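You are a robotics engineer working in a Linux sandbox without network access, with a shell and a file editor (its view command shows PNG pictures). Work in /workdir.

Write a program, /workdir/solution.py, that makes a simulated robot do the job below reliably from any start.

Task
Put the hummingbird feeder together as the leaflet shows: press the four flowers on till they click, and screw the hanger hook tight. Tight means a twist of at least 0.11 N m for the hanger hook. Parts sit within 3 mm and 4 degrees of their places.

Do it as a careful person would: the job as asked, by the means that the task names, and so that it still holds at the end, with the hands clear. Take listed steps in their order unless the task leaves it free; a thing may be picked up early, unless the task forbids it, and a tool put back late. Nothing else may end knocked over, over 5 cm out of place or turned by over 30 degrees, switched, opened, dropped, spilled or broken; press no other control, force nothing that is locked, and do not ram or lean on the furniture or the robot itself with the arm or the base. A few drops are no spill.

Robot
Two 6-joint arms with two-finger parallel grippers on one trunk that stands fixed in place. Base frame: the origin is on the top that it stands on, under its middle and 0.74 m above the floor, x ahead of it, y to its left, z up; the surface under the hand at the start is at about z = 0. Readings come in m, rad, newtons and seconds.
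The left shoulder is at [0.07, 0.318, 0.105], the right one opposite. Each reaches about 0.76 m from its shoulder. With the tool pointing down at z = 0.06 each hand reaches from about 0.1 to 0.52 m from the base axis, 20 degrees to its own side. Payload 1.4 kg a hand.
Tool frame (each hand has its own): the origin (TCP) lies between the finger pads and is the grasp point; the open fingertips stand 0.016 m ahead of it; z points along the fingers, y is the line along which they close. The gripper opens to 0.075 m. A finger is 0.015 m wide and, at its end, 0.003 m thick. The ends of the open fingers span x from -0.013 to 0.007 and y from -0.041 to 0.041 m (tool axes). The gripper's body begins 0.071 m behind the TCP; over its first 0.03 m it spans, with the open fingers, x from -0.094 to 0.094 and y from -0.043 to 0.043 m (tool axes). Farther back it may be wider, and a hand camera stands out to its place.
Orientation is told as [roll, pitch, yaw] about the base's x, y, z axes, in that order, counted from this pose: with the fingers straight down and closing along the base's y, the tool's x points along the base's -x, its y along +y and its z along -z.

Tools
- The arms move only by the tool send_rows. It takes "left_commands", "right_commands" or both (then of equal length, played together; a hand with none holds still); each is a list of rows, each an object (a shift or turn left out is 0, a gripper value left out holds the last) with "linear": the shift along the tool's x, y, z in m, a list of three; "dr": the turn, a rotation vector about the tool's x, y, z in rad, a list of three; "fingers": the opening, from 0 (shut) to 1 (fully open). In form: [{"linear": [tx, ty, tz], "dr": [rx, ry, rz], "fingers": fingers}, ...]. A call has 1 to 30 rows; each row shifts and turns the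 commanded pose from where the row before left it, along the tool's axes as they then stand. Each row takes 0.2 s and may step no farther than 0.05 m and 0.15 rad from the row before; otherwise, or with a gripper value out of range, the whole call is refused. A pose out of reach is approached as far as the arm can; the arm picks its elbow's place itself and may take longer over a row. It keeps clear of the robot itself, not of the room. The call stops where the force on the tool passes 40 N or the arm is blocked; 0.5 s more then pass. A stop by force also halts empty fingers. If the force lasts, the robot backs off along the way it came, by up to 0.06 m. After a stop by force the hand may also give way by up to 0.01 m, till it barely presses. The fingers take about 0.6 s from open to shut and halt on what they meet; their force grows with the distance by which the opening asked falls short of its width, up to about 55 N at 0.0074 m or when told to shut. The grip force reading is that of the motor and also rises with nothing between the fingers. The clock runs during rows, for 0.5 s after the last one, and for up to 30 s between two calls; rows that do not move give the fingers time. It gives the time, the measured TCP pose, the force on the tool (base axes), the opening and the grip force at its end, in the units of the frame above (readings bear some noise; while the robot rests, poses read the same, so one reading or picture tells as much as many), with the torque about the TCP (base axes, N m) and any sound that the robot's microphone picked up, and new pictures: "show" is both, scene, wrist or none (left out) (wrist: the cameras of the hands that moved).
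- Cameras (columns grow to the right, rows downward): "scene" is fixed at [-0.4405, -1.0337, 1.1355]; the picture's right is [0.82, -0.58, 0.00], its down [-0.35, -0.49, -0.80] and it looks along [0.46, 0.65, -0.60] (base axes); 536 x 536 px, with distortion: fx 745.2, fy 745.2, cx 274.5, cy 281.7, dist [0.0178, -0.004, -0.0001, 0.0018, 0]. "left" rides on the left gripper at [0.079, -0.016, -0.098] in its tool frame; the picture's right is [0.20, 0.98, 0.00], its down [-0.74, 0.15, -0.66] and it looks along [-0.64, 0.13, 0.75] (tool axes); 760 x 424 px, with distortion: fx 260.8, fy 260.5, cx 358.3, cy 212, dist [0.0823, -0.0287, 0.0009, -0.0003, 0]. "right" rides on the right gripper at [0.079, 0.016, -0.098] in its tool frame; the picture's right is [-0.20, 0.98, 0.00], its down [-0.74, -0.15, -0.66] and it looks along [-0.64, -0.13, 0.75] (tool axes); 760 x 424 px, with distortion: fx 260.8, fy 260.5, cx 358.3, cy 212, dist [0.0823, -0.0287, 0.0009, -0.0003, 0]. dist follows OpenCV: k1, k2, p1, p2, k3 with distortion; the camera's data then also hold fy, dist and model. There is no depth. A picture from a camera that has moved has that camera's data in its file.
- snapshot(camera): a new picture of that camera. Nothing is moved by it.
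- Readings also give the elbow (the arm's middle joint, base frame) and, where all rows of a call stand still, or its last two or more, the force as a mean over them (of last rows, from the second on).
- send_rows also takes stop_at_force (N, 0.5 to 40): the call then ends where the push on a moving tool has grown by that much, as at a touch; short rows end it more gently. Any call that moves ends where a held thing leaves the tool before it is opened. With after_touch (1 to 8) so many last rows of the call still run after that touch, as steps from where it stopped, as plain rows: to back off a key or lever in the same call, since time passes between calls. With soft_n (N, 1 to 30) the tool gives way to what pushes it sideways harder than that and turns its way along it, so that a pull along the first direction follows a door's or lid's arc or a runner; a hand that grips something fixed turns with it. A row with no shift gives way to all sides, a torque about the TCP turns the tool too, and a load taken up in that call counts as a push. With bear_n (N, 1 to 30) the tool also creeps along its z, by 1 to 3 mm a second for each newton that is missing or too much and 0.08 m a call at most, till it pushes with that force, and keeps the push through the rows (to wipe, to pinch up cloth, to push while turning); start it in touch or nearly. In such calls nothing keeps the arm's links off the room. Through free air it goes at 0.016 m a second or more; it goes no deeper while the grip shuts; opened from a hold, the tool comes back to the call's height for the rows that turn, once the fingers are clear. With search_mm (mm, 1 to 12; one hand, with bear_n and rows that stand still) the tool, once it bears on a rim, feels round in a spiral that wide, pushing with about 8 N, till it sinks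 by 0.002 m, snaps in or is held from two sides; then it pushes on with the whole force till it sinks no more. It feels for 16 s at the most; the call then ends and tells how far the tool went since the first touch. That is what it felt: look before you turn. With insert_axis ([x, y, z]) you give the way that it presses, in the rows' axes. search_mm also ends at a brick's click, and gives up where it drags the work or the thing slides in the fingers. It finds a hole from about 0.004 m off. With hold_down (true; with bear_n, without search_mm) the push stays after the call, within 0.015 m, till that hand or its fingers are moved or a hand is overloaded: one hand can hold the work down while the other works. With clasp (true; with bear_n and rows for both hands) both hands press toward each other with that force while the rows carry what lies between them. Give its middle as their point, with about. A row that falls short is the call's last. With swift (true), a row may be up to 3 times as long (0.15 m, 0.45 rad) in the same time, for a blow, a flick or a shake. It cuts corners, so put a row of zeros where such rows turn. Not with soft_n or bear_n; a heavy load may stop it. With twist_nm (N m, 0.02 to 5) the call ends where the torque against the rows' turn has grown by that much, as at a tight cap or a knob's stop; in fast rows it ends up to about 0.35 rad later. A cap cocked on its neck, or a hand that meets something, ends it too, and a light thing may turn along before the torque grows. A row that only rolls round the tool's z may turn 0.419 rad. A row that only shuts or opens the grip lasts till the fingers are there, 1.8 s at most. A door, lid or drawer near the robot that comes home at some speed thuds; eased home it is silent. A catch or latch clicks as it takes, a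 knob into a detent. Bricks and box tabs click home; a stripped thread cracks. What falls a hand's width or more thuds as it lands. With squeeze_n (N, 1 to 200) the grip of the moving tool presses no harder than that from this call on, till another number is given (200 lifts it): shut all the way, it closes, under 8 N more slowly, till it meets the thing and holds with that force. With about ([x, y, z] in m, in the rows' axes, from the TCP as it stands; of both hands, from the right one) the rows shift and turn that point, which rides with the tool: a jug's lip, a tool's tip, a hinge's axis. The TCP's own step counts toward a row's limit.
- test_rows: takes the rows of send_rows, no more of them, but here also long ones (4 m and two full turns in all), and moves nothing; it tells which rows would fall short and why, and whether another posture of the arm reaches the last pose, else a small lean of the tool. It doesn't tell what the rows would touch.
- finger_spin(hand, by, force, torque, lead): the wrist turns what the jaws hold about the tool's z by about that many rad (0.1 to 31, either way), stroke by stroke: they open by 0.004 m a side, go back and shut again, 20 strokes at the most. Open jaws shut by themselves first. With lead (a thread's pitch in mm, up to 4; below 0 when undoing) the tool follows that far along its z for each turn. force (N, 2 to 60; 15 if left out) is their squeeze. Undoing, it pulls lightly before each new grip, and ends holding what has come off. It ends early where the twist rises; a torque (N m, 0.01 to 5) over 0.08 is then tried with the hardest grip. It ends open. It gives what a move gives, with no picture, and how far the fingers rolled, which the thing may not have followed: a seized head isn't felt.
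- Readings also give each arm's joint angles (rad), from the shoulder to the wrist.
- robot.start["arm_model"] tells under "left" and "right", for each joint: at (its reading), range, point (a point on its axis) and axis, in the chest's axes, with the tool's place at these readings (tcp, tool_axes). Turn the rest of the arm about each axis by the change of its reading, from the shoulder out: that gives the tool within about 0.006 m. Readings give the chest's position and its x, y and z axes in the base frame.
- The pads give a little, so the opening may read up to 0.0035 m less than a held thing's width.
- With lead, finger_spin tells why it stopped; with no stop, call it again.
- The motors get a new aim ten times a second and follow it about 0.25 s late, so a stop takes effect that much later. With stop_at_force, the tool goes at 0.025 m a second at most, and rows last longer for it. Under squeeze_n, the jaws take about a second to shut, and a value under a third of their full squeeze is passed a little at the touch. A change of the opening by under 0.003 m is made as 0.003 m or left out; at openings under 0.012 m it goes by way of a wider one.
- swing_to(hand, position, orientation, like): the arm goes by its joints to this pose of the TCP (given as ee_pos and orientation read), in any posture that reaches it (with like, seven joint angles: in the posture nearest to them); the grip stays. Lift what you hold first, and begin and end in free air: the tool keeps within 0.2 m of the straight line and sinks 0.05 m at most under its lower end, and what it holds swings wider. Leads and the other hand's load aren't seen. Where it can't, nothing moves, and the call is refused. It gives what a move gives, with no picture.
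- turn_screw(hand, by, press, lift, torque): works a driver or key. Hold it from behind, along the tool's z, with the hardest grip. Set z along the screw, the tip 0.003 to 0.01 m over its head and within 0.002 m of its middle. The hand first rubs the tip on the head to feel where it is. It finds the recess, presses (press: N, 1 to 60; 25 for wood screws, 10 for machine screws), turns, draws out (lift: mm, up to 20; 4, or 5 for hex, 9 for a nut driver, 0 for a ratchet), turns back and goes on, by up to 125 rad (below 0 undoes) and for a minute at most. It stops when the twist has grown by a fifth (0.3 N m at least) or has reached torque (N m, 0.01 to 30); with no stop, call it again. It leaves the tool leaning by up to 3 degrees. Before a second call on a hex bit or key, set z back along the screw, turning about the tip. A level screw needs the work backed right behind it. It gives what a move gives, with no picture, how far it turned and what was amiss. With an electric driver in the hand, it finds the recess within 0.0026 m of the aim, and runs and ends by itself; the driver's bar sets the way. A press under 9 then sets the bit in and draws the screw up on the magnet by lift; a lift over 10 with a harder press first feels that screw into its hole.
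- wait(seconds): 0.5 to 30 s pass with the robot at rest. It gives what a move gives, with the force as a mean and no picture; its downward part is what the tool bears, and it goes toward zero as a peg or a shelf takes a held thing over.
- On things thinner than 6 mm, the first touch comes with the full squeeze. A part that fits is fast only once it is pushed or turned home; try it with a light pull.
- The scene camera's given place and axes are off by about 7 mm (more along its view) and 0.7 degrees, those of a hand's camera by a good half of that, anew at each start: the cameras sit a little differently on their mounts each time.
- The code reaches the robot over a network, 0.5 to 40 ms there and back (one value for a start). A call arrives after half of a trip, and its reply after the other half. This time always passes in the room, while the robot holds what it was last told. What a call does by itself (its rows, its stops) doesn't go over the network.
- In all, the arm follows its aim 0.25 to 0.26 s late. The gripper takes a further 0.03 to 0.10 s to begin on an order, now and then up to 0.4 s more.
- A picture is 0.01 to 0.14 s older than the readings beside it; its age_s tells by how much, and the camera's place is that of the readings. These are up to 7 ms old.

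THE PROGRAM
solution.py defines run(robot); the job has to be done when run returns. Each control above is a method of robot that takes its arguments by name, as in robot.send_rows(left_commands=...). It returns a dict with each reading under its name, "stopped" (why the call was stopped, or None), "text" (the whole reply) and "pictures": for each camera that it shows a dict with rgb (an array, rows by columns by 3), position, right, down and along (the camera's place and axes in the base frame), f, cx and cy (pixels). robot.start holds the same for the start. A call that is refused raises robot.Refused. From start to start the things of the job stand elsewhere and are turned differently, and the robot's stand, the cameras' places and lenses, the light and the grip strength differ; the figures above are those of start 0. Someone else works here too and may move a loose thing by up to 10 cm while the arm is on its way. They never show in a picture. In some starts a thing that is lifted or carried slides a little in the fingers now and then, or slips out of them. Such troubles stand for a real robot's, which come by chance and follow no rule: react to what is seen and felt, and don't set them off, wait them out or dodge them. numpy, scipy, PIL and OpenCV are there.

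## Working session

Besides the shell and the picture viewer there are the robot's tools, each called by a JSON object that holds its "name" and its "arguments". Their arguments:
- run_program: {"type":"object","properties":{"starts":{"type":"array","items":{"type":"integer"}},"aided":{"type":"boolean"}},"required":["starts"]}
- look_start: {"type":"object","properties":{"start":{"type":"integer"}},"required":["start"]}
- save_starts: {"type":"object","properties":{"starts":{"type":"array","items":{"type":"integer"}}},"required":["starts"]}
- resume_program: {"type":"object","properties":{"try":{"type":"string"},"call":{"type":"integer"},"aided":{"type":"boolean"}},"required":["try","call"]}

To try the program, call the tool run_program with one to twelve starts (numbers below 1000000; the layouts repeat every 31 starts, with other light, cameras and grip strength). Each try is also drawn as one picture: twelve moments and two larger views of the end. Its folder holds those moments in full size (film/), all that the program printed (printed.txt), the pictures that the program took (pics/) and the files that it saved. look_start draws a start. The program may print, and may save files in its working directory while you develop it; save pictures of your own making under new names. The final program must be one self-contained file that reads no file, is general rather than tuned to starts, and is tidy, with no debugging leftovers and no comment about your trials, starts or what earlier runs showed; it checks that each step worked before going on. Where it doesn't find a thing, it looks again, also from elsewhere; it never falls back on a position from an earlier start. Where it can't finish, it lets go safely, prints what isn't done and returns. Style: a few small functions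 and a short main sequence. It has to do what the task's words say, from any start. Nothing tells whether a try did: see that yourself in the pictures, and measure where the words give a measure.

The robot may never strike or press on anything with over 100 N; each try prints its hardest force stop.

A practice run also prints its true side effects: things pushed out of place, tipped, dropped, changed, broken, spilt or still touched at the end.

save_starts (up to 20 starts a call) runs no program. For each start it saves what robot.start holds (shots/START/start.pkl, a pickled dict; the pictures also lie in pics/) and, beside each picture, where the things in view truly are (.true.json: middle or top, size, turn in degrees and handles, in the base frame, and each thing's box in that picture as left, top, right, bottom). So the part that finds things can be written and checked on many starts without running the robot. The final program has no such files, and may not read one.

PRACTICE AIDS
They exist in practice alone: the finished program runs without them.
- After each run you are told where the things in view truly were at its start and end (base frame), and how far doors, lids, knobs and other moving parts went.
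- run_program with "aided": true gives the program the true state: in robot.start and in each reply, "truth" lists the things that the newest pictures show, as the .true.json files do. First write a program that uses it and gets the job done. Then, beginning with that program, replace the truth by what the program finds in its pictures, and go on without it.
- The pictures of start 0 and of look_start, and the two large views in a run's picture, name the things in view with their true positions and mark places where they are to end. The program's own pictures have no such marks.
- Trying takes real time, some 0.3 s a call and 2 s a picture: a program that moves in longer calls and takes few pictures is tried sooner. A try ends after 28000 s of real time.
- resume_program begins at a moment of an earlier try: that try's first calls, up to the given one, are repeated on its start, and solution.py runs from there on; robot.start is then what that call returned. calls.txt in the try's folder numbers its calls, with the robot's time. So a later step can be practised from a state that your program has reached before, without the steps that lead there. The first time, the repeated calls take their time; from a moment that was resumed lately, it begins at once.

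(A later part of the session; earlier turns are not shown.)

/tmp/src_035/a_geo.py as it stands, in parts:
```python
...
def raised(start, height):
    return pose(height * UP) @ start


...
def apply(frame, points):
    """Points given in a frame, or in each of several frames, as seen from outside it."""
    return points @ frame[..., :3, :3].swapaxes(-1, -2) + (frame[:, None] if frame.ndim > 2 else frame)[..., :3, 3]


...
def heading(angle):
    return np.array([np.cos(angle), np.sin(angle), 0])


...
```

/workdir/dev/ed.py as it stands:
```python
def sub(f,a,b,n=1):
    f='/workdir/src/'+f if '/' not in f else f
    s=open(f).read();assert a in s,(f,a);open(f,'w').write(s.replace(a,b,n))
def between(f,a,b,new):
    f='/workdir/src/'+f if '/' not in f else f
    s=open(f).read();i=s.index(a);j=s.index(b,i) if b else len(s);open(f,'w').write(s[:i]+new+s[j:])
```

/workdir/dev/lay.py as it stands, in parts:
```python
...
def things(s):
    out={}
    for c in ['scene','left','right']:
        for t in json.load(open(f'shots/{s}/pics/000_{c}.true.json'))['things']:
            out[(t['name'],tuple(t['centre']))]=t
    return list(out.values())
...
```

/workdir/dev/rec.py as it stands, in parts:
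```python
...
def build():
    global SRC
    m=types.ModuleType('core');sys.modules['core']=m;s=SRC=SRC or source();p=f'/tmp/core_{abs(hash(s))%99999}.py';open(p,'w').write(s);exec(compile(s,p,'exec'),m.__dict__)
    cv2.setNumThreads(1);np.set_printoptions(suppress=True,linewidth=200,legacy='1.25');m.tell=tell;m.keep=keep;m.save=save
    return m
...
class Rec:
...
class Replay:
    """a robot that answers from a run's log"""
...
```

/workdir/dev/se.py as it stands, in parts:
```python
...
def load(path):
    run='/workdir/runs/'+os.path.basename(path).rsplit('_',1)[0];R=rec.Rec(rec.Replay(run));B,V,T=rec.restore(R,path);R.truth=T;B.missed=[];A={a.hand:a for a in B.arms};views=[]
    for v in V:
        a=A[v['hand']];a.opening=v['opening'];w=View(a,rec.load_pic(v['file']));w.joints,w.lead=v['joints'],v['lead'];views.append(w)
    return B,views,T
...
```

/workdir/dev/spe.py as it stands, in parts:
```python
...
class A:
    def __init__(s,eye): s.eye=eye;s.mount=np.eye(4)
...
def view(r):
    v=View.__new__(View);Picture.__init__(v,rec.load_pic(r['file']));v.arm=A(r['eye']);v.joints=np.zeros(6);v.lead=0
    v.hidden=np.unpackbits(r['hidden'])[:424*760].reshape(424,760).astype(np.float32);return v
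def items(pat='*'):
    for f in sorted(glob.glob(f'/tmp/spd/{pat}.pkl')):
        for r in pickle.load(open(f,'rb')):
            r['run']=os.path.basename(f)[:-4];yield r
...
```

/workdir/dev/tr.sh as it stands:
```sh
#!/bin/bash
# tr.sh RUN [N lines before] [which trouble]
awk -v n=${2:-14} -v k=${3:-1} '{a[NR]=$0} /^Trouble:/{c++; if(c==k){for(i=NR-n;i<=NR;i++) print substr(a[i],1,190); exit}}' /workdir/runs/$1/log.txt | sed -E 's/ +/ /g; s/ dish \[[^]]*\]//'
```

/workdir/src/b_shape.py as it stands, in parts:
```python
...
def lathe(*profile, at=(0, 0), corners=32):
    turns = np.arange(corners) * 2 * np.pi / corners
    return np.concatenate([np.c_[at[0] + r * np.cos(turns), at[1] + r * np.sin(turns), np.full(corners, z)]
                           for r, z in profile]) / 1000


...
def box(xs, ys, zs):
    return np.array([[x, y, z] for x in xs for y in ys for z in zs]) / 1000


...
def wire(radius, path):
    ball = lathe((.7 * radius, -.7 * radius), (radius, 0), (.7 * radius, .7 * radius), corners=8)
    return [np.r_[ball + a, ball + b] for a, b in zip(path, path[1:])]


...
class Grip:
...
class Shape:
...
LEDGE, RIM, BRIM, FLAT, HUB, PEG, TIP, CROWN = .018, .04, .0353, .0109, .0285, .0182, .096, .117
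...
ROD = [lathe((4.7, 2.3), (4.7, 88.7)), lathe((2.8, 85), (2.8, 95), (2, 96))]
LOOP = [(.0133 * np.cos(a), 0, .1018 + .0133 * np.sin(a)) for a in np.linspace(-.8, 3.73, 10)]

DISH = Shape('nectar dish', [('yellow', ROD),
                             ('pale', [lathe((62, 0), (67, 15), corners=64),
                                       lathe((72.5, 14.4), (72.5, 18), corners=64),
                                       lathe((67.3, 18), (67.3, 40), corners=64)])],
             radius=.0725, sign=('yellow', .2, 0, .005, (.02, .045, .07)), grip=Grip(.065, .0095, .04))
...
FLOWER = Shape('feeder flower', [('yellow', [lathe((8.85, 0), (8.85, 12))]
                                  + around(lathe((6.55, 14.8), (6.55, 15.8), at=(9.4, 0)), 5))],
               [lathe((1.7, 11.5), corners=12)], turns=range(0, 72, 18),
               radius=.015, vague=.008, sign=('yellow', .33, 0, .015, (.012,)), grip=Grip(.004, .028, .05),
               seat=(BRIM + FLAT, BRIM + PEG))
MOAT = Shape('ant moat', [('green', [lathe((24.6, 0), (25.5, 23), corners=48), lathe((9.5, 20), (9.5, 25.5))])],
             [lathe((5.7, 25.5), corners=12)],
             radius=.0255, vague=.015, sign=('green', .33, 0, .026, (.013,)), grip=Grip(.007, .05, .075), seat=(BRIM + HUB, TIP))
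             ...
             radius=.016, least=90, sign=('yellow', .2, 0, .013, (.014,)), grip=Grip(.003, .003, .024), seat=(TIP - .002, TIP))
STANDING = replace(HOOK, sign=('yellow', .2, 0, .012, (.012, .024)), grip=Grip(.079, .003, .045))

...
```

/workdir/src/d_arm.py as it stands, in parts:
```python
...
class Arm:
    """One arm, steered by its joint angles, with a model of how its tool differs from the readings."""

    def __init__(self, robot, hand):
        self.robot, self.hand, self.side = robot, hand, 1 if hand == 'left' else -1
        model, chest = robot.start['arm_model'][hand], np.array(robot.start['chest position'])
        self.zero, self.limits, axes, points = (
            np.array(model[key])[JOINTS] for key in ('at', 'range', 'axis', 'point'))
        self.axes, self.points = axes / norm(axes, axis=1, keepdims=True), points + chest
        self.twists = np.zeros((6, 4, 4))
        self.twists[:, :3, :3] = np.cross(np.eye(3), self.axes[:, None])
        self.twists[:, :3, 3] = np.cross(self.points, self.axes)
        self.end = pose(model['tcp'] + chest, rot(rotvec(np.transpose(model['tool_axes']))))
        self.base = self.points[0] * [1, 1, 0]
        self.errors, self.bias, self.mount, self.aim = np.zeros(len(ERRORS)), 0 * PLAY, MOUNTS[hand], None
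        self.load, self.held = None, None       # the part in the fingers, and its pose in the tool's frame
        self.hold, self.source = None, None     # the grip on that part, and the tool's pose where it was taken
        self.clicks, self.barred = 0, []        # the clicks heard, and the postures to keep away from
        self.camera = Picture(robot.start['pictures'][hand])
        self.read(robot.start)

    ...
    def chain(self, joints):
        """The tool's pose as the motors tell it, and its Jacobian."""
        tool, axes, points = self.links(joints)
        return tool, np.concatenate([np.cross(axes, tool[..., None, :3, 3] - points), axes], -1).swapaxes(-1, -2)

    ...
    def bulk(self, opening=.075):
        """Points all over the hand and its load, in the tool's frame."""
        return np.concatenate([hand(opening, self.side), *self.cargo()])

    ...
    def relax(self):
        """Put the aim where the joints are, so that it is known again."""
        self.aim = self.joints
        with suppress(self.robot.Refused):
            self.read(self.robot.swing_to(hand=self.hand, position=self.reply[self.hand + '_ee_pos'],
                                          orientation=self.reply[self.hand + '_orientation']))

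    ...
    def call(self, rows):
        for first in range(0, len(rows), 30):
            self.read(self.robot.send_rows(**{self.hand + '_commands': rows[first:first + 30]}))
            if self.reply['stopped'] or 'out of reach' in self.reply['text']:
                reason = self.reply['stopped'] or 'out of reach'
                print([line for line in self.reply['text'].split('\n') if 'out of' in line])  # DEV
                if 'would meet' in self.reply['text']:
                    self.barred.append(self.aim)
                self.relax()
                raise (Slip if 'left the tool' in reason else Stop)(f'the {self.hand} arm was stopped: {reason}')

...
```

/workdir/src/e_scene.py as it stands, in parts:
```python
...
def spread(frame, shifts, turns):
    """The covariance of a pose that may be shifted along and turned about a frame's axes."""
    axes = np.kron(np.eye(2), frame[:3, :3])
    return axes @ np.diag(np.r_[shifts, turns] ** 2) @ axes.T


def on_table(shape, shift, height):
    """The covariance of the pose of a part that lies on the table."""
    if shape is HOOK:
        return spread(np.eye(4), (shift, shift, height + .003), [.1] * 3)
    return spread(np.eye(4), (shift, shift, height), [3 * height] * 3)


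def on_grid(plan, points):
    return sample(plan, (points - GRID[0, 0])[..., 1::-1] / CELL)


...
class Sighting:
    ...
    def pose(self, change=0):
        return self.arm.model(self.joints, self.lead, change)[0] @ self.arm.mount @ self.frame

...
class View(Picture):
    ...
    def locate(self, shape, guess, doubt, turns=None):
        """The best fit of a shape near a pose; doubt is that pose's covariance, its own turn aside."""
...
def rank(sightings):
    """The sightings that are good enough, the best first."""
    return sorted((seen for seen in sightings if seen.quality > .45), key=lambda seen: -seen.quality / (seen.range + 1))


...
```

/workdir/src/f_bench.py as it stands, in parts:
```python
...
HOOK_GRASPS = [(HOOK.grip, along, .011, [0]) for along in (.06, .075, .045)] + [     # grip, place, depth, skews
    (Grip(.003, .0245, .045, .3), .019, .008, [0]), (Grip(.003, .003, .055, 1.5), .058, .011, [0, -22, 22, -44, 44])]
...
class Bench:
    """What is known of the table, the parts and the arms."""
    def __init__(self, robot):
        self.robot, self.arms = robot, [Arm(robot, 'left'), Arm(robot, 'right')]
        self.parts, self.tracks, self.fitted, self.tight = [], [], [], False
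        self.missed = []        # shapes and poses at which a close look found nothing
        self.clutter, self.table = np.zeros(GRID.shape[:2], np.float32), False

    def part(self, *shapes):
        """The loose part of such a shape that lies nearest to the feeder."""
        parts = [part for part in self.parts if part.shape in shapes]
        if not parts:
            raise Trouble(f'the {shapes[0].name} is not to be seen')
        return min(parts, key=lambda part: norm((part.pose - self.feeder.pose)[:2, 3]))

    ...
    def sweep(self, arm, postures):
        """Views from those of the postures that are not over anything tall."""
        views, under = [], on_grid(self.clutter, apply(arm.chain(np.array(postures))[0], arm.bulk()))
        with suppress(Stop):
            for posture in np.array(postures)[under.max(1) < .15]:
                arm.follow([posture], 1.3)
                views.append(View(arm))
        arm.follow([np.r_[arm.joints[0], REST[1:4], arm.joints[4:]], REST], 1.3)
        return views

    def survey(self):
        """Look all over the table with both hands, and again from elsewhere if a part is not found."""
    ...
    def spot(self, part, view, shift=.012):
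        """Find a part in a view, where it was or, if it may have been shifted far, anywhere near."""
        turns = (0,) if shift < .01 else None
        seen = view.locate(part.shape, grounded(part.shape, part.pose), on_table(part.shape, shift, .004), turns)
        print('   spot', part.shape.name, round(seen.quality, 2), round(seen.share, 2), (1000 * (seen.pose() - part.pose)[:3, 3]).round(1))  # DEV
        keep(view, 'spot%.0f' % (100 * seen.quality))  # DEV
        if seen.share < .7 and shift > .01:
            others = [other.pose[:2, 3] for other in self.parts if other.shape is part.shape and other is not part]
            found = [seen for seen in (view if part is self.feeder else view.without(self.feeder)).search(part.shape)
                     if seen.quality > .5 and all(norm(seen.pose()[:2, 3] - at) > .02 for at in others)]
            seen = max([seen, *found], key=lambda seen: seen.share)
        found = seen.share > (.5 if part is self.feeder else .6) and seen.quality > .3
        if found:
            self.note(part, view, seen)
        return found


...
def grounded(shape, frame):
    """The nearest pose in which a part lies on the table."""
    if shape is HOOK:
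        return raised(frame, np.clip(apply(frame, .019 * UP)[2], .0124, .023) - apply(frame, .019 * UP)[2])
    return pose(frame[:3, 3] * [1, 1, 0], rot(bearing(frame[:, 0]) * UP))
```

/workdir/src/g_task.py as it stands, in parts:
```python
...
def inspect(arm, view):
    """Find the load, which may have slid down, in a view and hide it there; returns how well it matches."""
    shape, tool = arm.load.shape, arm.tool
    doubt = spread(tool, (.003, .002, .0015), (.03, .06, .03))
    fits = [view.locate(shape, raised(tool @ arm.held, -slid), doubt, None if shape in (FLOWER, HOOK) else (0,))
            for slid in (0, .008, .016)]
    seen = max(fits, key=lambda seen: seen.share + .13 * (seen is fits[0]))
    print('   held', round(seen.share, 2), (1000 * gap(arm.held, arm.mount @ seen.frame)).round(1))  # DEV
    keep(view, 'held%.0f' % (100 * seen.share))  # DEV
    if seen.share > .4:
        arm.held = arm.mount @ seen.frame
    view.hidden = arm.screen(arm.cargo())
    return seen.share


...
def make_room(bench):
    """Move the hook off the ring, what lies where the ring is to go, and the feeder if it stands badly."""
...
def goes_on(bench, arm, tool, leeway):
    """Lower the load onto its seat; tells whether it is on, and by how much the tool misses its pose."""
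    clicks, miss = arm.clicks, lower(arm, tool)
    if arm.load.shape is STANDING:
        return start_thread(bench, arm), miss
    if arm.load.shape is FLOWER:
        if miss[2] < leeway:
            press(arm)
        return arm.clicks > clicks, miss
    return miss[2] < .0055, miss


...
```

```bash
cd /workdir; cp -r src /tmp/src_037; cat dev/ed.py; python - <<'E'
import sys;sys.path.insert(0,'dev')
from ed import *
sub('b_shape.py',"[lathe((24.6, 0), (25.5, 23), corners=48), lathe((9.5, 20), (9.5, 25.5))])],","[lathe((23, 0), (24.6, 1.8), (25.7, 21.4), (24.8, 22.4)), lathe((9.5, 20), (9.5, 25.5))])],")
sub('g_task.py',"""    shape, tool = arm.load.shape, arm.tool
    doubt = spread(tool, (.003, .002, .0015), (.03, .06, .03))
""","""    shape, tool = arm.load.shape, arm.tool
    doubt = spread(tool, (.003, .002, .0015), [.003] * 3 if shape in (FLOWER, MOAT, STANDING) else (.03, .06, .03))
""")
sub('d_arm.py',"""                self.relax()
                raise (Slip""","""                for arm in self.pair:
                    arm.relax()
                raise (Slip""")
sub('d_arm.py',"""    def __init__(self, robot, hand):
        self.robot, self.hand, self.side = robot, hand, 1 if hand == 'left' else -1
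""","""    def __init__(self, robot, hand, pair):
        self.robot, self.hand, self.side, self.pair = robot, hand, 1 if hand == 'left' else -1, pair
""")
sub('f_bench.py',"""        self.robot, self.arms = robot, [Arm(robot, 'left'), Arm(robot, 'right')]
""","""        self.robot, self.arms = robot, []
        self.arms += [Arm(robot, hand, self.arms) for hand in ('left', 'right')]
""")
sub('f_bench.py',"""        \"\"\"Views from those of the postures that are not over anything tall.\"\"\"
        views, under = [], on_grid(self.clutter, apply(arm.chain(np.array(postures))[0], arm.bulk()))
        with suppress(Stop):
            for posture in np.array(postures)[under.max(1) < .15]:
""","""        \"\"\"Views from those of the postures that are neither over anything tall nor far to the side of the parts.\"\"\"
        views, tools = [], arm.chain(np.array(postures))[0]
        free = on_grid(self.clutter, apply(tools, arm.bulk())).max(1) < .15
        free &= arm.side * tools[:, 1, 3] < max([.51] + [arm.side * part.pose[1, 3] for part in self.parts])
        with suppress(Stop):
            for posture in np.array(postures)[free]:
""")
sub('f_bench.py',"""        turns = (0,) if shift < .01 else None
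        seen = view.locate(part.shape, grounded(part.shape, part.pose), on_table(part.shape, shift, .004), turns)
""","""        guess, doubt = grounded(part.shape, part.pose), on_table(part.shape, shift, .004)
        guesses = [guess] + [pose(.01 * heading(angle)) @ guess for angle in range(6) if part.shape is DISH]
        seen = max((view.locate(part.shape, guess, doubt, (0,) if shift < .01 else None) for guess in guesses),
                   key=lambda seen: seen.share)
""")
sub('g_task.py',"    return miss[2] < .0055, miss\n","    return miss[2] < .0055 and norm(miss[:2]) < .005, miss\n")
E
python - <<'E'
import sys;sys.path.insert(0,'/workdir/dev')
from spe import *
a=Arm.__new__(Arm)
for r in items('037_start95'):
    if r['shape']!='DISH' or r['n']>200: continue
    v=view(r);g=grounded(DISH,r['prior']);d=on_table(DISH,r['shift'],.004)
    print(r['n'],[('%.2f'%s.share,(1000*(s.pose()-g)[:3,3]).round().astype(int).tolist()) for s in [v.locate(DISH,pose(.01*(k>=0)*heading(k))@g,d,(0,)) for k in range(-1,6)]])
E
```

```text
def sub(f,a,b,n=1):
    f='/workdir/src/'+f if '/' not in f else f
    s=open(f).read();assert a in s,(f,a);open(f,'w').write(s.replace(a,b,n))
def between(f,a,b,new):
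    f='/workdir/src/'+f if '/' not in f else f
    s=open(f).read();i=s.index(a);j=s.index(b,i) if b else len(s);open(f,'w').write(s[:i]+new+s[j:])
111 [('0.70', [1, -3, 3]), ('0.70', [1, -3, 3]), ('0.70', [1, -3, 3]), ('0.70', [1, -3, 3]), ('0.70', [1, -3, 3]), ('0.70', [1, -3, 3]), ('0.70', [1, -3, 3])]
154 [('0.62', [-11, 10, -4]), ('0.54', [-1, 2, 3]), ('0.63', [-11, 10, -4]), ('0.63', [-11, 10, -4]), ('0.62', [-11, 10, -4]), ('0.65', [-10, 9, -5]), ('0.55', [-1, 2, 3])]
158 [('0.43', [1, -3, -8]), ('0.24', [12, -6, 1]), ('0.04', [8, 8, 1]), ('0.41', [-5, 0, -3]), ('0.22', [-6, 1, -2]), ('0.44', [1, -3, -7]), ('0.92', [11, -8, 4])]
164 [('0.46', [1, -3, -8]), ('0.82', [11, -8, 4]), ('0.06', [7, 7, -1]), ('0.25', [-6, 4, -1]), ('0.24', [-6, 1, -2]), ('0.24', [-3, -2, -6]), ('0.82', [11, -8, 4])]
```

```bash
cd /workdir; dev/tr.sh 037_start110 50 1 | cut -c1-130 | tail -52
```

```text
 take feeder flower right cost 40.99 pitch 10 [ 0.44 -0.87 2.7 1.15 1.68 0.9 ] 0.05
 barred [ 0.44 -0.87 2.7 1.15 1.68 0.9 ]
 take feeder flower right cost 41.81 pitch 30 [ 1.31 -1.14 2.75 1.32 2.04 1.23] 0.05
 barred [ 1.31 -1.14 2.75 1.32 2.04 1.23]
 take feeder flower right cost 41.86 pitch 10 [ 0.55 -0.86 2.7 1.08 1.55 -0.02] 0.05
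 barred [ 0.55 -0.86 2.7 1.08 1.55 -0.02]
 take feeder flower right cost 43.78 pitch 10 [ 0.68 -0.85 2.69 1.14 1.41 -0.93] 0.05
 barred [ 0.68 -0.85 2.69 1.14 1.41 -0.93]
 take feeder flower right cost 45.41 pitch -20 [ 1. -0.19 2.53 1.09 1.66 -0.33] 0.05
 barred [ 1. -0.19 2.53 1.09 1.66 -0.33]
 take feeder flower right cost 47.59 pitch -10 [ 1.33 -0.59 2.68 1.13 1.67 -0.8 ] 0.05
 barred [ 1.33 -0.59 2.68 1.13 1.67 -0.8 ]
 take feeder flower right cost 47.91 pitch -10 [ 1.72 -0.9 2.76 1.3 1.71 -1.2 ] 0.05
 barred [ 1.72 -0.9 2.76 1.3 1.71 -1.2 ]
 take feeder flower right cost 48.67 pitch -20 [ 0.7 -0.14 2.5 1.09 1.58 -0.13] 0.05
 barred [ 0.7 -0.14 2.5 1.09 1.58 -0.13]
 take feeder flower right cost 49.59 pitch 30 [ 0.59 -1.42 2.77 1.22 1.57 0.01] 0.05
 barred [ 0.59 -1.42 2.77 1.22 1.57 0.01]
 take feeder flower right cost 50.37 pitch 0 [ 0.74 -0.61 2.65 1.06 1.55 -0.35] 0.05
 barred [ 0.74 -0.61 2.65 1.06 1.55 -0.35]
 take feeder flower right cost 50.63 pitch 20 [ 0.32 -1.01 2.72 1.19 1.26 -1.01] 0.05
 barred [ 0.32 -1.01 2.72 1.19 1.26 -1.01]
 take feeder flower right cost 50.69 pitch 0 [ 0.1 -0.73 2.69 1.13 1.54 0.84] 0.05
 barred [ 0.1 -0.73 2.69 1.13 1.54 0.84]
 take feeder flower right cost 51.47 pitch 30 [ 0.06 -1.33 2.76 1.26 1.2 -0.71] 0.05
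 barred [ 0.06 -1.33 2.76 1.26 1.2 -0.71]
 take feeder flower right cost 51.86 pitch 20 [ 0.38 -1.08 2.73 1.16 1.33 -0.69] 0.05
 barred [ 0.38 -1.08 2.73 1.16 1.33 -0.69]
 take feeder flower right cost 52.20 pitch -10 [-0.5 -0.82 2.74 1.25 1.39 1.02] 0.05
 barred [-0.5 -0.82 2.74 1.25 1.39 1.02]
 take feeder flower right cost 53.36 pitch -10 [-0.24 -0.62 2.69 1.14 1.42 0.76] 0.05
 barred [-0.24 -0.62 2.69 1.14 1.42 0.76]
 take feeder flower right cost 53.65 pitch -20 [-0.78 -0.61 2.75 1.2 1.3 0.71] 0.05
 barred [-0.78 -0.61 2.75 1.2 1.3 0.71]
 take feeder flower right cost 53.83 pitch 10 [ 0.72 -0.84 2.69 1.3 1.39 -1.95] 0.05
 barred [ 0.72 -0.84 2.69 1.3 1.39 -1.95]
 take feeder flower right cost 54.56 pitch 20 [ 0.84 -0.94 2.71 1.23 1.88 1.31] 0.05
 barred [ 0.84 -0.94 2.71 1.23 1.88 1.31]
 take feeder flower right cost 54.82 pitch -20 [ 2.08 -0.7 2.78 1.25 1.8 -0.82] 0.05
 barred [ 2.08 -0.7 2.78 1.25 1.8 -0.82]
 take feeder flower right cost 55.90 pitch 0 [-0.05 -0.92 2.73 1.28 1.54 1.47] 0.05
 barred [-0.05 -0.92 2.73 1.28 1.54 1.47]
 take feeder flower right cost 56.72 pitch 20 [ 0.29 -0.94 2.71 1.22 1.22 -1.31] 0.05
 barred [ 0.29 -0.94 2.71 1.22 1.22 -1.31]
 take feeder flower right cost 56.81 pitch 30 [-0.17 -1.16 2.75 1.31 1.06 -1.22] 0.05
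 barred [-0.17 -1.16 2.75 1.31 1.06 -1.22]
 take feeder flower right cost 56.92 pitch -20 [ 1.66 -0.47 2.69 1.14 1.77 -0.71] 0.05
 barred [ 1.66 -0.47 2.69 1.14 1.77 -0.71]
 take feeder flower right cost 57.89 pitch 10 [ 0.42 -0.86 2.69 1.23 1.72 1.41] 0.05
 barred [ 0.42 -0.86 2.69 1.23 1.72 1.41]
Trouble: the feeder flower is out of reach.
```

```bash
cd /workdir; grep -v "down \|held\|vantage" runs/037_start110/log.txt | awk '/checkpoint p2/{p=1} p' | grep -v "^   barred\|^ take feeder flower right cost [3-5][0-9]" | sed -E 's/ +/ /g' | cut -c1-170 | head -60;  python - <<'E'
import sys;sys.path.insert(0,'dev')
from lay import *
for t in things(17): print(t['name'],t['centre'])
E
```

```text
== checkpoint p2 call 183 t 275 cpu 39 real 490
 awkward 0.0
 take feeder flower right cost 0.11 pitch 0 [ 0.29 -0.11 2.35 0.85 1.55 0.24] 0.05
 spot feeder flower 0.89 0.89 [-0.4 -1.1 0.1]
 [198 289s] shut e[-0.9 0.9 -0.3] 0.6d f[ 0 -3 6] w28.4 | true z 0 tilt 0
 spot feeder 0.77 0.77 [-1.5 -1.6 -0.2]
 spot feeder 0.76 0.76 [0.3 0.5 0.1]
 [217 312s] press 10 e[-0.1 -1.3 -0.9] 0.1d f[-1 0 11] w28.4 | true z 47 tilt 2 off [-1 -1] dish [0.38, -0.289] t0
 [218 313s] press 16 e[-0.2 -1.7 -2.1] 0.3d f[ 0 2 17] w28.4 | true z 46 tilt 2 off [-1 -1] dish [0.38, -0.289] t0 heard: snap
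 spot feeder 0.75 0.75 [-0.5 0.1 0.1]
 placed feeder flower 0.88 [-0.4 0.3 0.4] tilt [-1.2 -0.1]
 spot feeder 0.75 0.75 [-0.3 0.1 -0.2]
 [224 319s] done e[0. 0. 0.] 0.0d f[-2 -2 -3] w75.0 | true z 46 tilt 0 off [0 0] dish [0.38, -0.289] t0
== checkpoint p3 call 224 t 319 cpu 41 real 569
 awkward 0.0
 take feeder flower right cost 0.14 pitch 0 [-0.62 -0.13 2.36 0.85 1.55 0.38] 0.05
 spot feeder flower 0.97 0.97 [-1. -2.3 -0.1]
 [237 332s] shut e[ 0.4 -0.3 -0.1] 0.3d f[1 2 4] w28.4 | true z 0 tilt 0
 spot feeder 0.78 0.78 [-1. 0.9 0.1]
 spot feeder 0.73 0.73 [-0.1 -0.9 -0.4]
 [256 358s] press 10 e[-0.6 0.2 -1. ] 0.3d f[ 0 1 12] w28.4 | true z 47 tilt 1 off [ 0 -1] dish [0.38, -0.289] t0
 [257 359s] press 16 e[-0.9 0.5 -2.7] 0.5d f[ 1 1 17] w28.4 | true z 46 tilt 1 off [ 0 -1] dish [0.38, -0.289] t0 heard: snap
 spot feeder 0.67 0.67 [0.1 0.1 0.9]
 placed feeder flower 0.87 [-1.4 -0.3 -0.5] tilt [-0.4 0.2]
 spot feeder 0.65 0.65 [-0.1 0. -0.2]
 [263 365s] done e[0. 0. 0.] 0.0d f[ 0 0 -4] w75.0 | true z 46 tilt 0 off [ 0 -1] dish [0.38, -0.289] t0
== checkpoint p4 call 263 t 365 cpu 44 real 642
 awkward 0.0
 take feeder flower right cost 9.62 pitch 0 [ 0.27 -0.65 2.66 1.08 1.54 0.48] 0.05
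 take feeder flower right cost 10.80 pitch -20 [ 0.09 -0.2 2.54 1.09 1.43 0.28] 0.05
 take feeder flower right cost 11.60 pitch 10 [ 0.49 -0.86 2.7 1.1 1.62 0.43] 0.05
 take feeder flower right cost 17.48 pitch -10 [ 0.03 -0.47 2.63 1.09 1.46 0.49] 0.05
 take feeder flower right cost 23.24 pitch 20 [ 0.75 -1.08 2.73 1.17 1.77 0.67] 0.05
 take feeder flower right cost 29.94 pitch -20 [-0.23 -0.32 2.62 1.1 1.37 0.48] 0.05
Trouble: the feeder flower is out of reach.
== checkpoint trouble call 304 t 365 cpu 51 real 667
 feeder [2.92]
found [('eder', 2.9)]
 feeder flower [7.88, 2.1, 0.75, 0.3, 0.17]
 ant moat [2.87, 0.06, 0.1, 0.05]
 hanger hook [1.93]
found [('eder', 2.9), ('ower', 7.9), ('ower', 2.1), ('moat', 2.9), ('hook', 1.9)]
lower [-13. -4.]; lower [-21. -0.]; moat [-5. -9.]; hook [-7. -3.]; 
== checkpoint p4 call 385 t 491 cpu 66 real 815
 awkward 0.0
 take feeder flower right cost 7.16 pitch 0 [ 0.25 -0.64 2.66 1.07 1.54 0.46] 0.05
 take feeder flower right cost 10.41 pitch -20 [ 0.07 -0.2 2.54 1.09 1.44 0.27] 0.05
 spot feeder flower 0.96 0.96 [-2.8 1.3 0.1]
["right hand out of reach, approached as far as the arm can: row 5 (row 5: the arm would meet the robot's body; short by 0.005 m and 0.0 rad)"]
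 [400 521s] shut e[ 0.7 0.2 -0.9] 0.8d f[ 0 -3 3] w28.4 | true z 0 tilt 0
 route 0 0.014
 spot feeder 0.63 0.63 [0.8 0.2 1.1]
 spot feeder 0.74 0.74 [-0.4 0.1 -2.2]
 [418 550s] press 10 e[-0.5 0.9 -1.9] 0.4d f[-2 -2 11] w28.4 | true z 47 tilt 1 off [0 0] dish [0.38, -0.289] t0
 [419 552s] press 16 e[-0.7 1.9 -4. ] 0.7d f[-1 0 17] w28.4 | true z 46 tilt 1 off [-1 0] dish [0.38, -0.289] t0 heard: snap
 spot feeder 0.72 0.72 [-0.1 0.5 1.3]
 placed feeder flower 0.92 [-0.6 -0.7 1.3] tilt [-0.1 0.4]
 spot feeder 0.72 0.72 [-0. -0.1 0.6]
 [426 559s] done e[0. 0. 0.] 0.0d f[ 1 -1 -4] w75.0 | true z 46 tilt 0 off [-1 0] dish [0.38, -0.29] t0
== checkpoint p5 call 426 t 559 cpu 69 real 916
nectar dish [0.38, -0.289, 0.048]
perch ring [0.34, -0.058, 0.006]
feeder cover [0.191, -0.664, 0.015]
ant moat [0.28, 0.172, 0.013]
feeder flower [0.242, -0.238, 0.008]
feeder flower [0.135, -0.261, 0.008]
feeder flower [0.227, -0.488, 0.008]
feeder flower [0.227, -0.388, 0.008]
hanger hook [0.211, -0.12, 0.009]
yellow plant label [0.441, 0.3, 0.03]
purple pot [0.352, 0.312, 0.037]
pink plant label [0.439, 0.34, 0.03]
purple plant label [0.439, 0.38, 0.03]
label stand [0.44, 0.36, 0.011]
yellow pot [0.352, 0.4, 0.037]
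blue plant label [0.439, 0.42, 0.03]
```

```bash
cd /workdir; cat dev/mk.sh; cat dev/driver_full.py; grep -n '.\{121,\}' src/*.py | grep -v "# DEV" | cut -c1-200
```

```text
#!/bin/bash
# builds the self-contained program
cd /workdir; python - <<'P'
import sys; sys.path.insert(0,'dev')
import rec
open('solution.py','w').write(rec.source(dev=False).rstrip()+'\n')
P
python -m py_compile solution.py && wc solution.py; python -m pyflakes solution.py 2>&1 | head; awk 'length>120' solution.py | wc -l
import sys; sys.path.insert(0,'/workdir/dev')
import rec
C=rec.build()
rec.LIMIT[0]=1300
def run(robot):
    rec.main(robot,C.run)
src/b_shape.py:98:MOAT = Shape('ant moat', [('green', [lathe((23, 0), (24.6, 1.8), (25.7, 21.4), (24.8, 22.4)), lathe((9.5, 20), (9.5, 25.5))])],
src/b_shape.py:100:             radius=.0255, vague=.015, sign=('green', .33, 0, .026, (.013,)), grip=Grip(.007, .05, .075), seat=(BRIM + HUB, TIP))
src/b_shape.py:101:HOOK = Shape('hanger hook', [('yellow', [lathe((7.8, 0), (7.8, 15)), lathe((8, 11.5), (12.4, 13), (12.4, 26), (2, 30.5))]
src/b_shape.py:103:             radius=.016, least=90, sign=('yellow', .2, 0, .013, (.014,)), grip=Grip(.003, .003, .024), seat=(TIP - .002, TIP))
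src/d_arm.py:238:            wider, front = radius + np.clip(.24 - radius, 0, dodge), angle - np.clip(angle, *np.r_[-dodge, dodge] / radius)
src/f_bench.py:57:                for grip, along, depth, skews in HOOK_GRASPS for place in [apply(frame, along * UP)] for side in (-1, 1)]
src/f_bench.py:162:            return rank([seen] + [view.locate(seen.shape, guess, doubt, (0,)) for view in views if view.joints is not seen.joints])
src/f_bench.py:165:            misses = sum(norm((track[0].pose() - at)[:2, 3]) < .03 for shape, at in self.missed if shape is track[0].shape)
src/f_bench.py:206:        robot = [lathe((50, 60)), lathe((20, 300))] + [box((-37, 37), (-109, 109), [70]) + arm.base for arm in self.arms]
src/f_bench.py:239:                    swept += [apply(inv(tools[0]) @ part.pose, np.outer((.01, .03, .09, .115), UP)) + .003 * tools[0, 2, :3]]
src/g_task.py:203:            if arm.clicks > clicks or norm(gap(tool, arm.tool)[:3]) > .01 or norm(arm.reply[arm.hand + '_contact_force']) > 31:
```

```bash
cd /workdir; python - <<'E'
import sys;sys.path.insert(0,'dev')
from ed import *
between('b_shape.py',"MOAT = Shape(","STANDING =","""MOAT = Shape('ant moat', [('green', CUP)], [lathe((5.7, 25.5), corners=12)],
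             radius=.0255, vague=.015, sign=('green', .33, 0, .026, (.013,)), grip=Grip(.007, .05, .075),
             seat=(BRIM + HUB, TIP))
HOOK = Shape('hanger hook', [('yellow', NUT + wire(1.75, [(0, 0, .025), (0, 0, .0845)] + LOOP))],
             turns=range(0, 360, 30), radius=.016, least=90, sign=('yellow', .2, 0, .013, (.014,)),
             grip=Grip(.003, .003, .024), seat=(TIP - .002, TIP))
""")
sub('b_shape.py',"LOOP = [","""CUP = [lathe((23, 0), (24.6, 1.8), (25.7, 21.4), (24.8, 22.4)), lathe((9.5, 20), (9.5, 25.5))]
NUT = [lathe((7.8, 0), (7.8, 15)), lathe((8, 11.5), (12.4, 13), (12.4, 26), (2, 30.5))]
LOOP = [""")
sub('d_arm.py',"""            wider, front = radius + np.clip(.24 - radius, 0, dodge), angle - np.clip(angle, *np.r_[-dodge, dodge] / radius)
""","""            wider = radius + np.clip(.24 - radius, 0, dodge)
            front = angle - np.clip(angle, -dodge / radius, dodge / radius)
""")
sub('f_bench.py',"""                for grip, along, depth, skews in HOOK_GRASPS for place in [apply(frame, along * UP)] for side in (-1, 1)]""","""                for grip, along, depth, skews in HOOK_GRASPS for place in [apply(frame, along * UP)]
                for side in (-1, 1)]""")
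sub('f_bench.py',"""            return rank([seen] + [view.locate(seen.shape, guess, doubt, (0,)) for view in views if view.joints is not seen.joints])
""","""            others = [view for view in views if view.joints is not seen.joints]
            return rank([seen] + [view.locate(seen.shape, guess, doubt, (0,)) for view in others])
""")
sub('f_bench.py',"""            misses = sum(norm((track[0].pose() - at)[:2, 3]) < .03 for shape, at in self.missed if shape is track[0].shape)
""","""            best = track[0]
            misses = sum(norm((best.pose() - at)[:2, 3]) < .03 for shape, at in self.missed if shape is best.shape)
""")
sub('f_bench.py',"""        robot = [lathe((50, 60)), lathe((20, 300))] + [box((-37, 37), (-109, 109), [70]) + arm.base for arm in self.arms]
""","""        robot = [box((-37, 37), (-109, 109), [70]) + arm.base for arm in self.arms]
        robot += [lathe((50, 60)), lathe((20, 300))]
""")
sub('f_bench.py',"""                    swept += [apply(inv(tools[0]) @ part.pose, np.outer((.01, .03, .09, .115), UP)) + .003 * tools[0, 2, :3]]
""","""                    swept += [apply(inv(tools[0]) @ raised(part.pose, .003), np.outer((.01, .03, .09, .115), UP))]
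""")
sub('g_task.py',"""            if arm.clicks > clicks or norm(gap(tool, arm.tool)[:3]) > .01 or norm(arm.reply[arm.hand + '_contact_force']) > 31:
""","""            push = norm(arm.reply[arm.hand + '_contact_force'])
            if arm.clicks > clicks or norm(gap(tool, arm.tool)[:3]) > .01 or push > 31:
""")
E
grep -n '.\{121,\}' src/*.py | grep -v "# DEV" | cut -c1-200; cp dev/driver_full.py solution.py; python - <<'E'
import sys;sys.path.insert(0,'/workdir/dev')
import rec,traceback,io,contextlib
C=rec.build();C.keep=lambda *a:0;C.save=lambda *a,**k:0
r=rec.Replay('/workdir/runs/037_start100');R=rec.Rec(r)
try:
    B=C.Bench(R);B.survey();print(R.n,[p.shape.name for p in B.parts]);C.make_room(B)
except Exception: print(traceback.format_exc()[-600:])
E
```

```text
    nectar dish [5.58]
    perch ring [2.26]
    feeder cover [6.95]
found [('dish', 5.6), ('ring', 2.3), ('over', 7.0)]
    feeder flower [5.8, 3.04, 2.84, 2.61, 0.87, 0.49, 0.12]
    ant moat [4.1]
    hanger hook [1.08, 0.05]
found [('dish', 5.6), ('ring', 2.3), ('over', 7.0), ('ower', 5.8), ('ower', 2.8), ('ower', 3.0), ('ower', 2.6), ('moat', 4.1), ('hook', 1.1)]
70 ['nectar dish', 'perch ring', 'feeder cover', 'feeder flower', 'feeder flower', 'feeder flower', 'feeder flower', 'ant moat', 'hanger hook']
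 take hanger hook left cost 2.71 pitch 20 [ 0.2   0.52  1.58  0.74  1.36 -0.47] 0.024
   vantage [-0.04 -0.    0.  ] [-0.92 -0.88 -0.81]
   spot perch ring 0.95 0.95 [-0.6 -2.   0.8]
   spot hanger hook 0.82 0.82 [-1.9 -0.4  2.2]
  [80 145s] down 26 e[0.6 0.8 1.3] 0.2d f[0 0 4] w24.2 
  [81 146s] down 13 e[ 0.4  0.9 -0.7] 0.2d f[1 2 3] w24.2 
  [82 147s] down 0 e[0.5 0.7 0.7] 0.2d f[0 1 4] w24.2 
  [83 148s] shut e[0.6 0.8 0.6] 0.1d f[0 1 4] w3.1 | true z -5 tilt 88
   held 0.9 [ -0.2   0.8   1.7 139.9  14.3 -60.5]
   held 0.9 [ -0.3   0.1   0.6 209.3  23.1 -79. ]
  [93 163s] down 23 e[-1.4  0.1 -0.7] 0.3d f[ 0 -1  1] w3.1 | true z 27 tilt 88
  [94 165s] down 10 e[0.6 0.4 0.8] 0.6d f[-1  1  2] w3.1 | true z 16 tilt 88
  [95 166s] down -3 e[0.2 0.3 0.3] 0.4d f[-2  1  2] w3.1 | true z 2 tilt 88
 awkward 0.1
```

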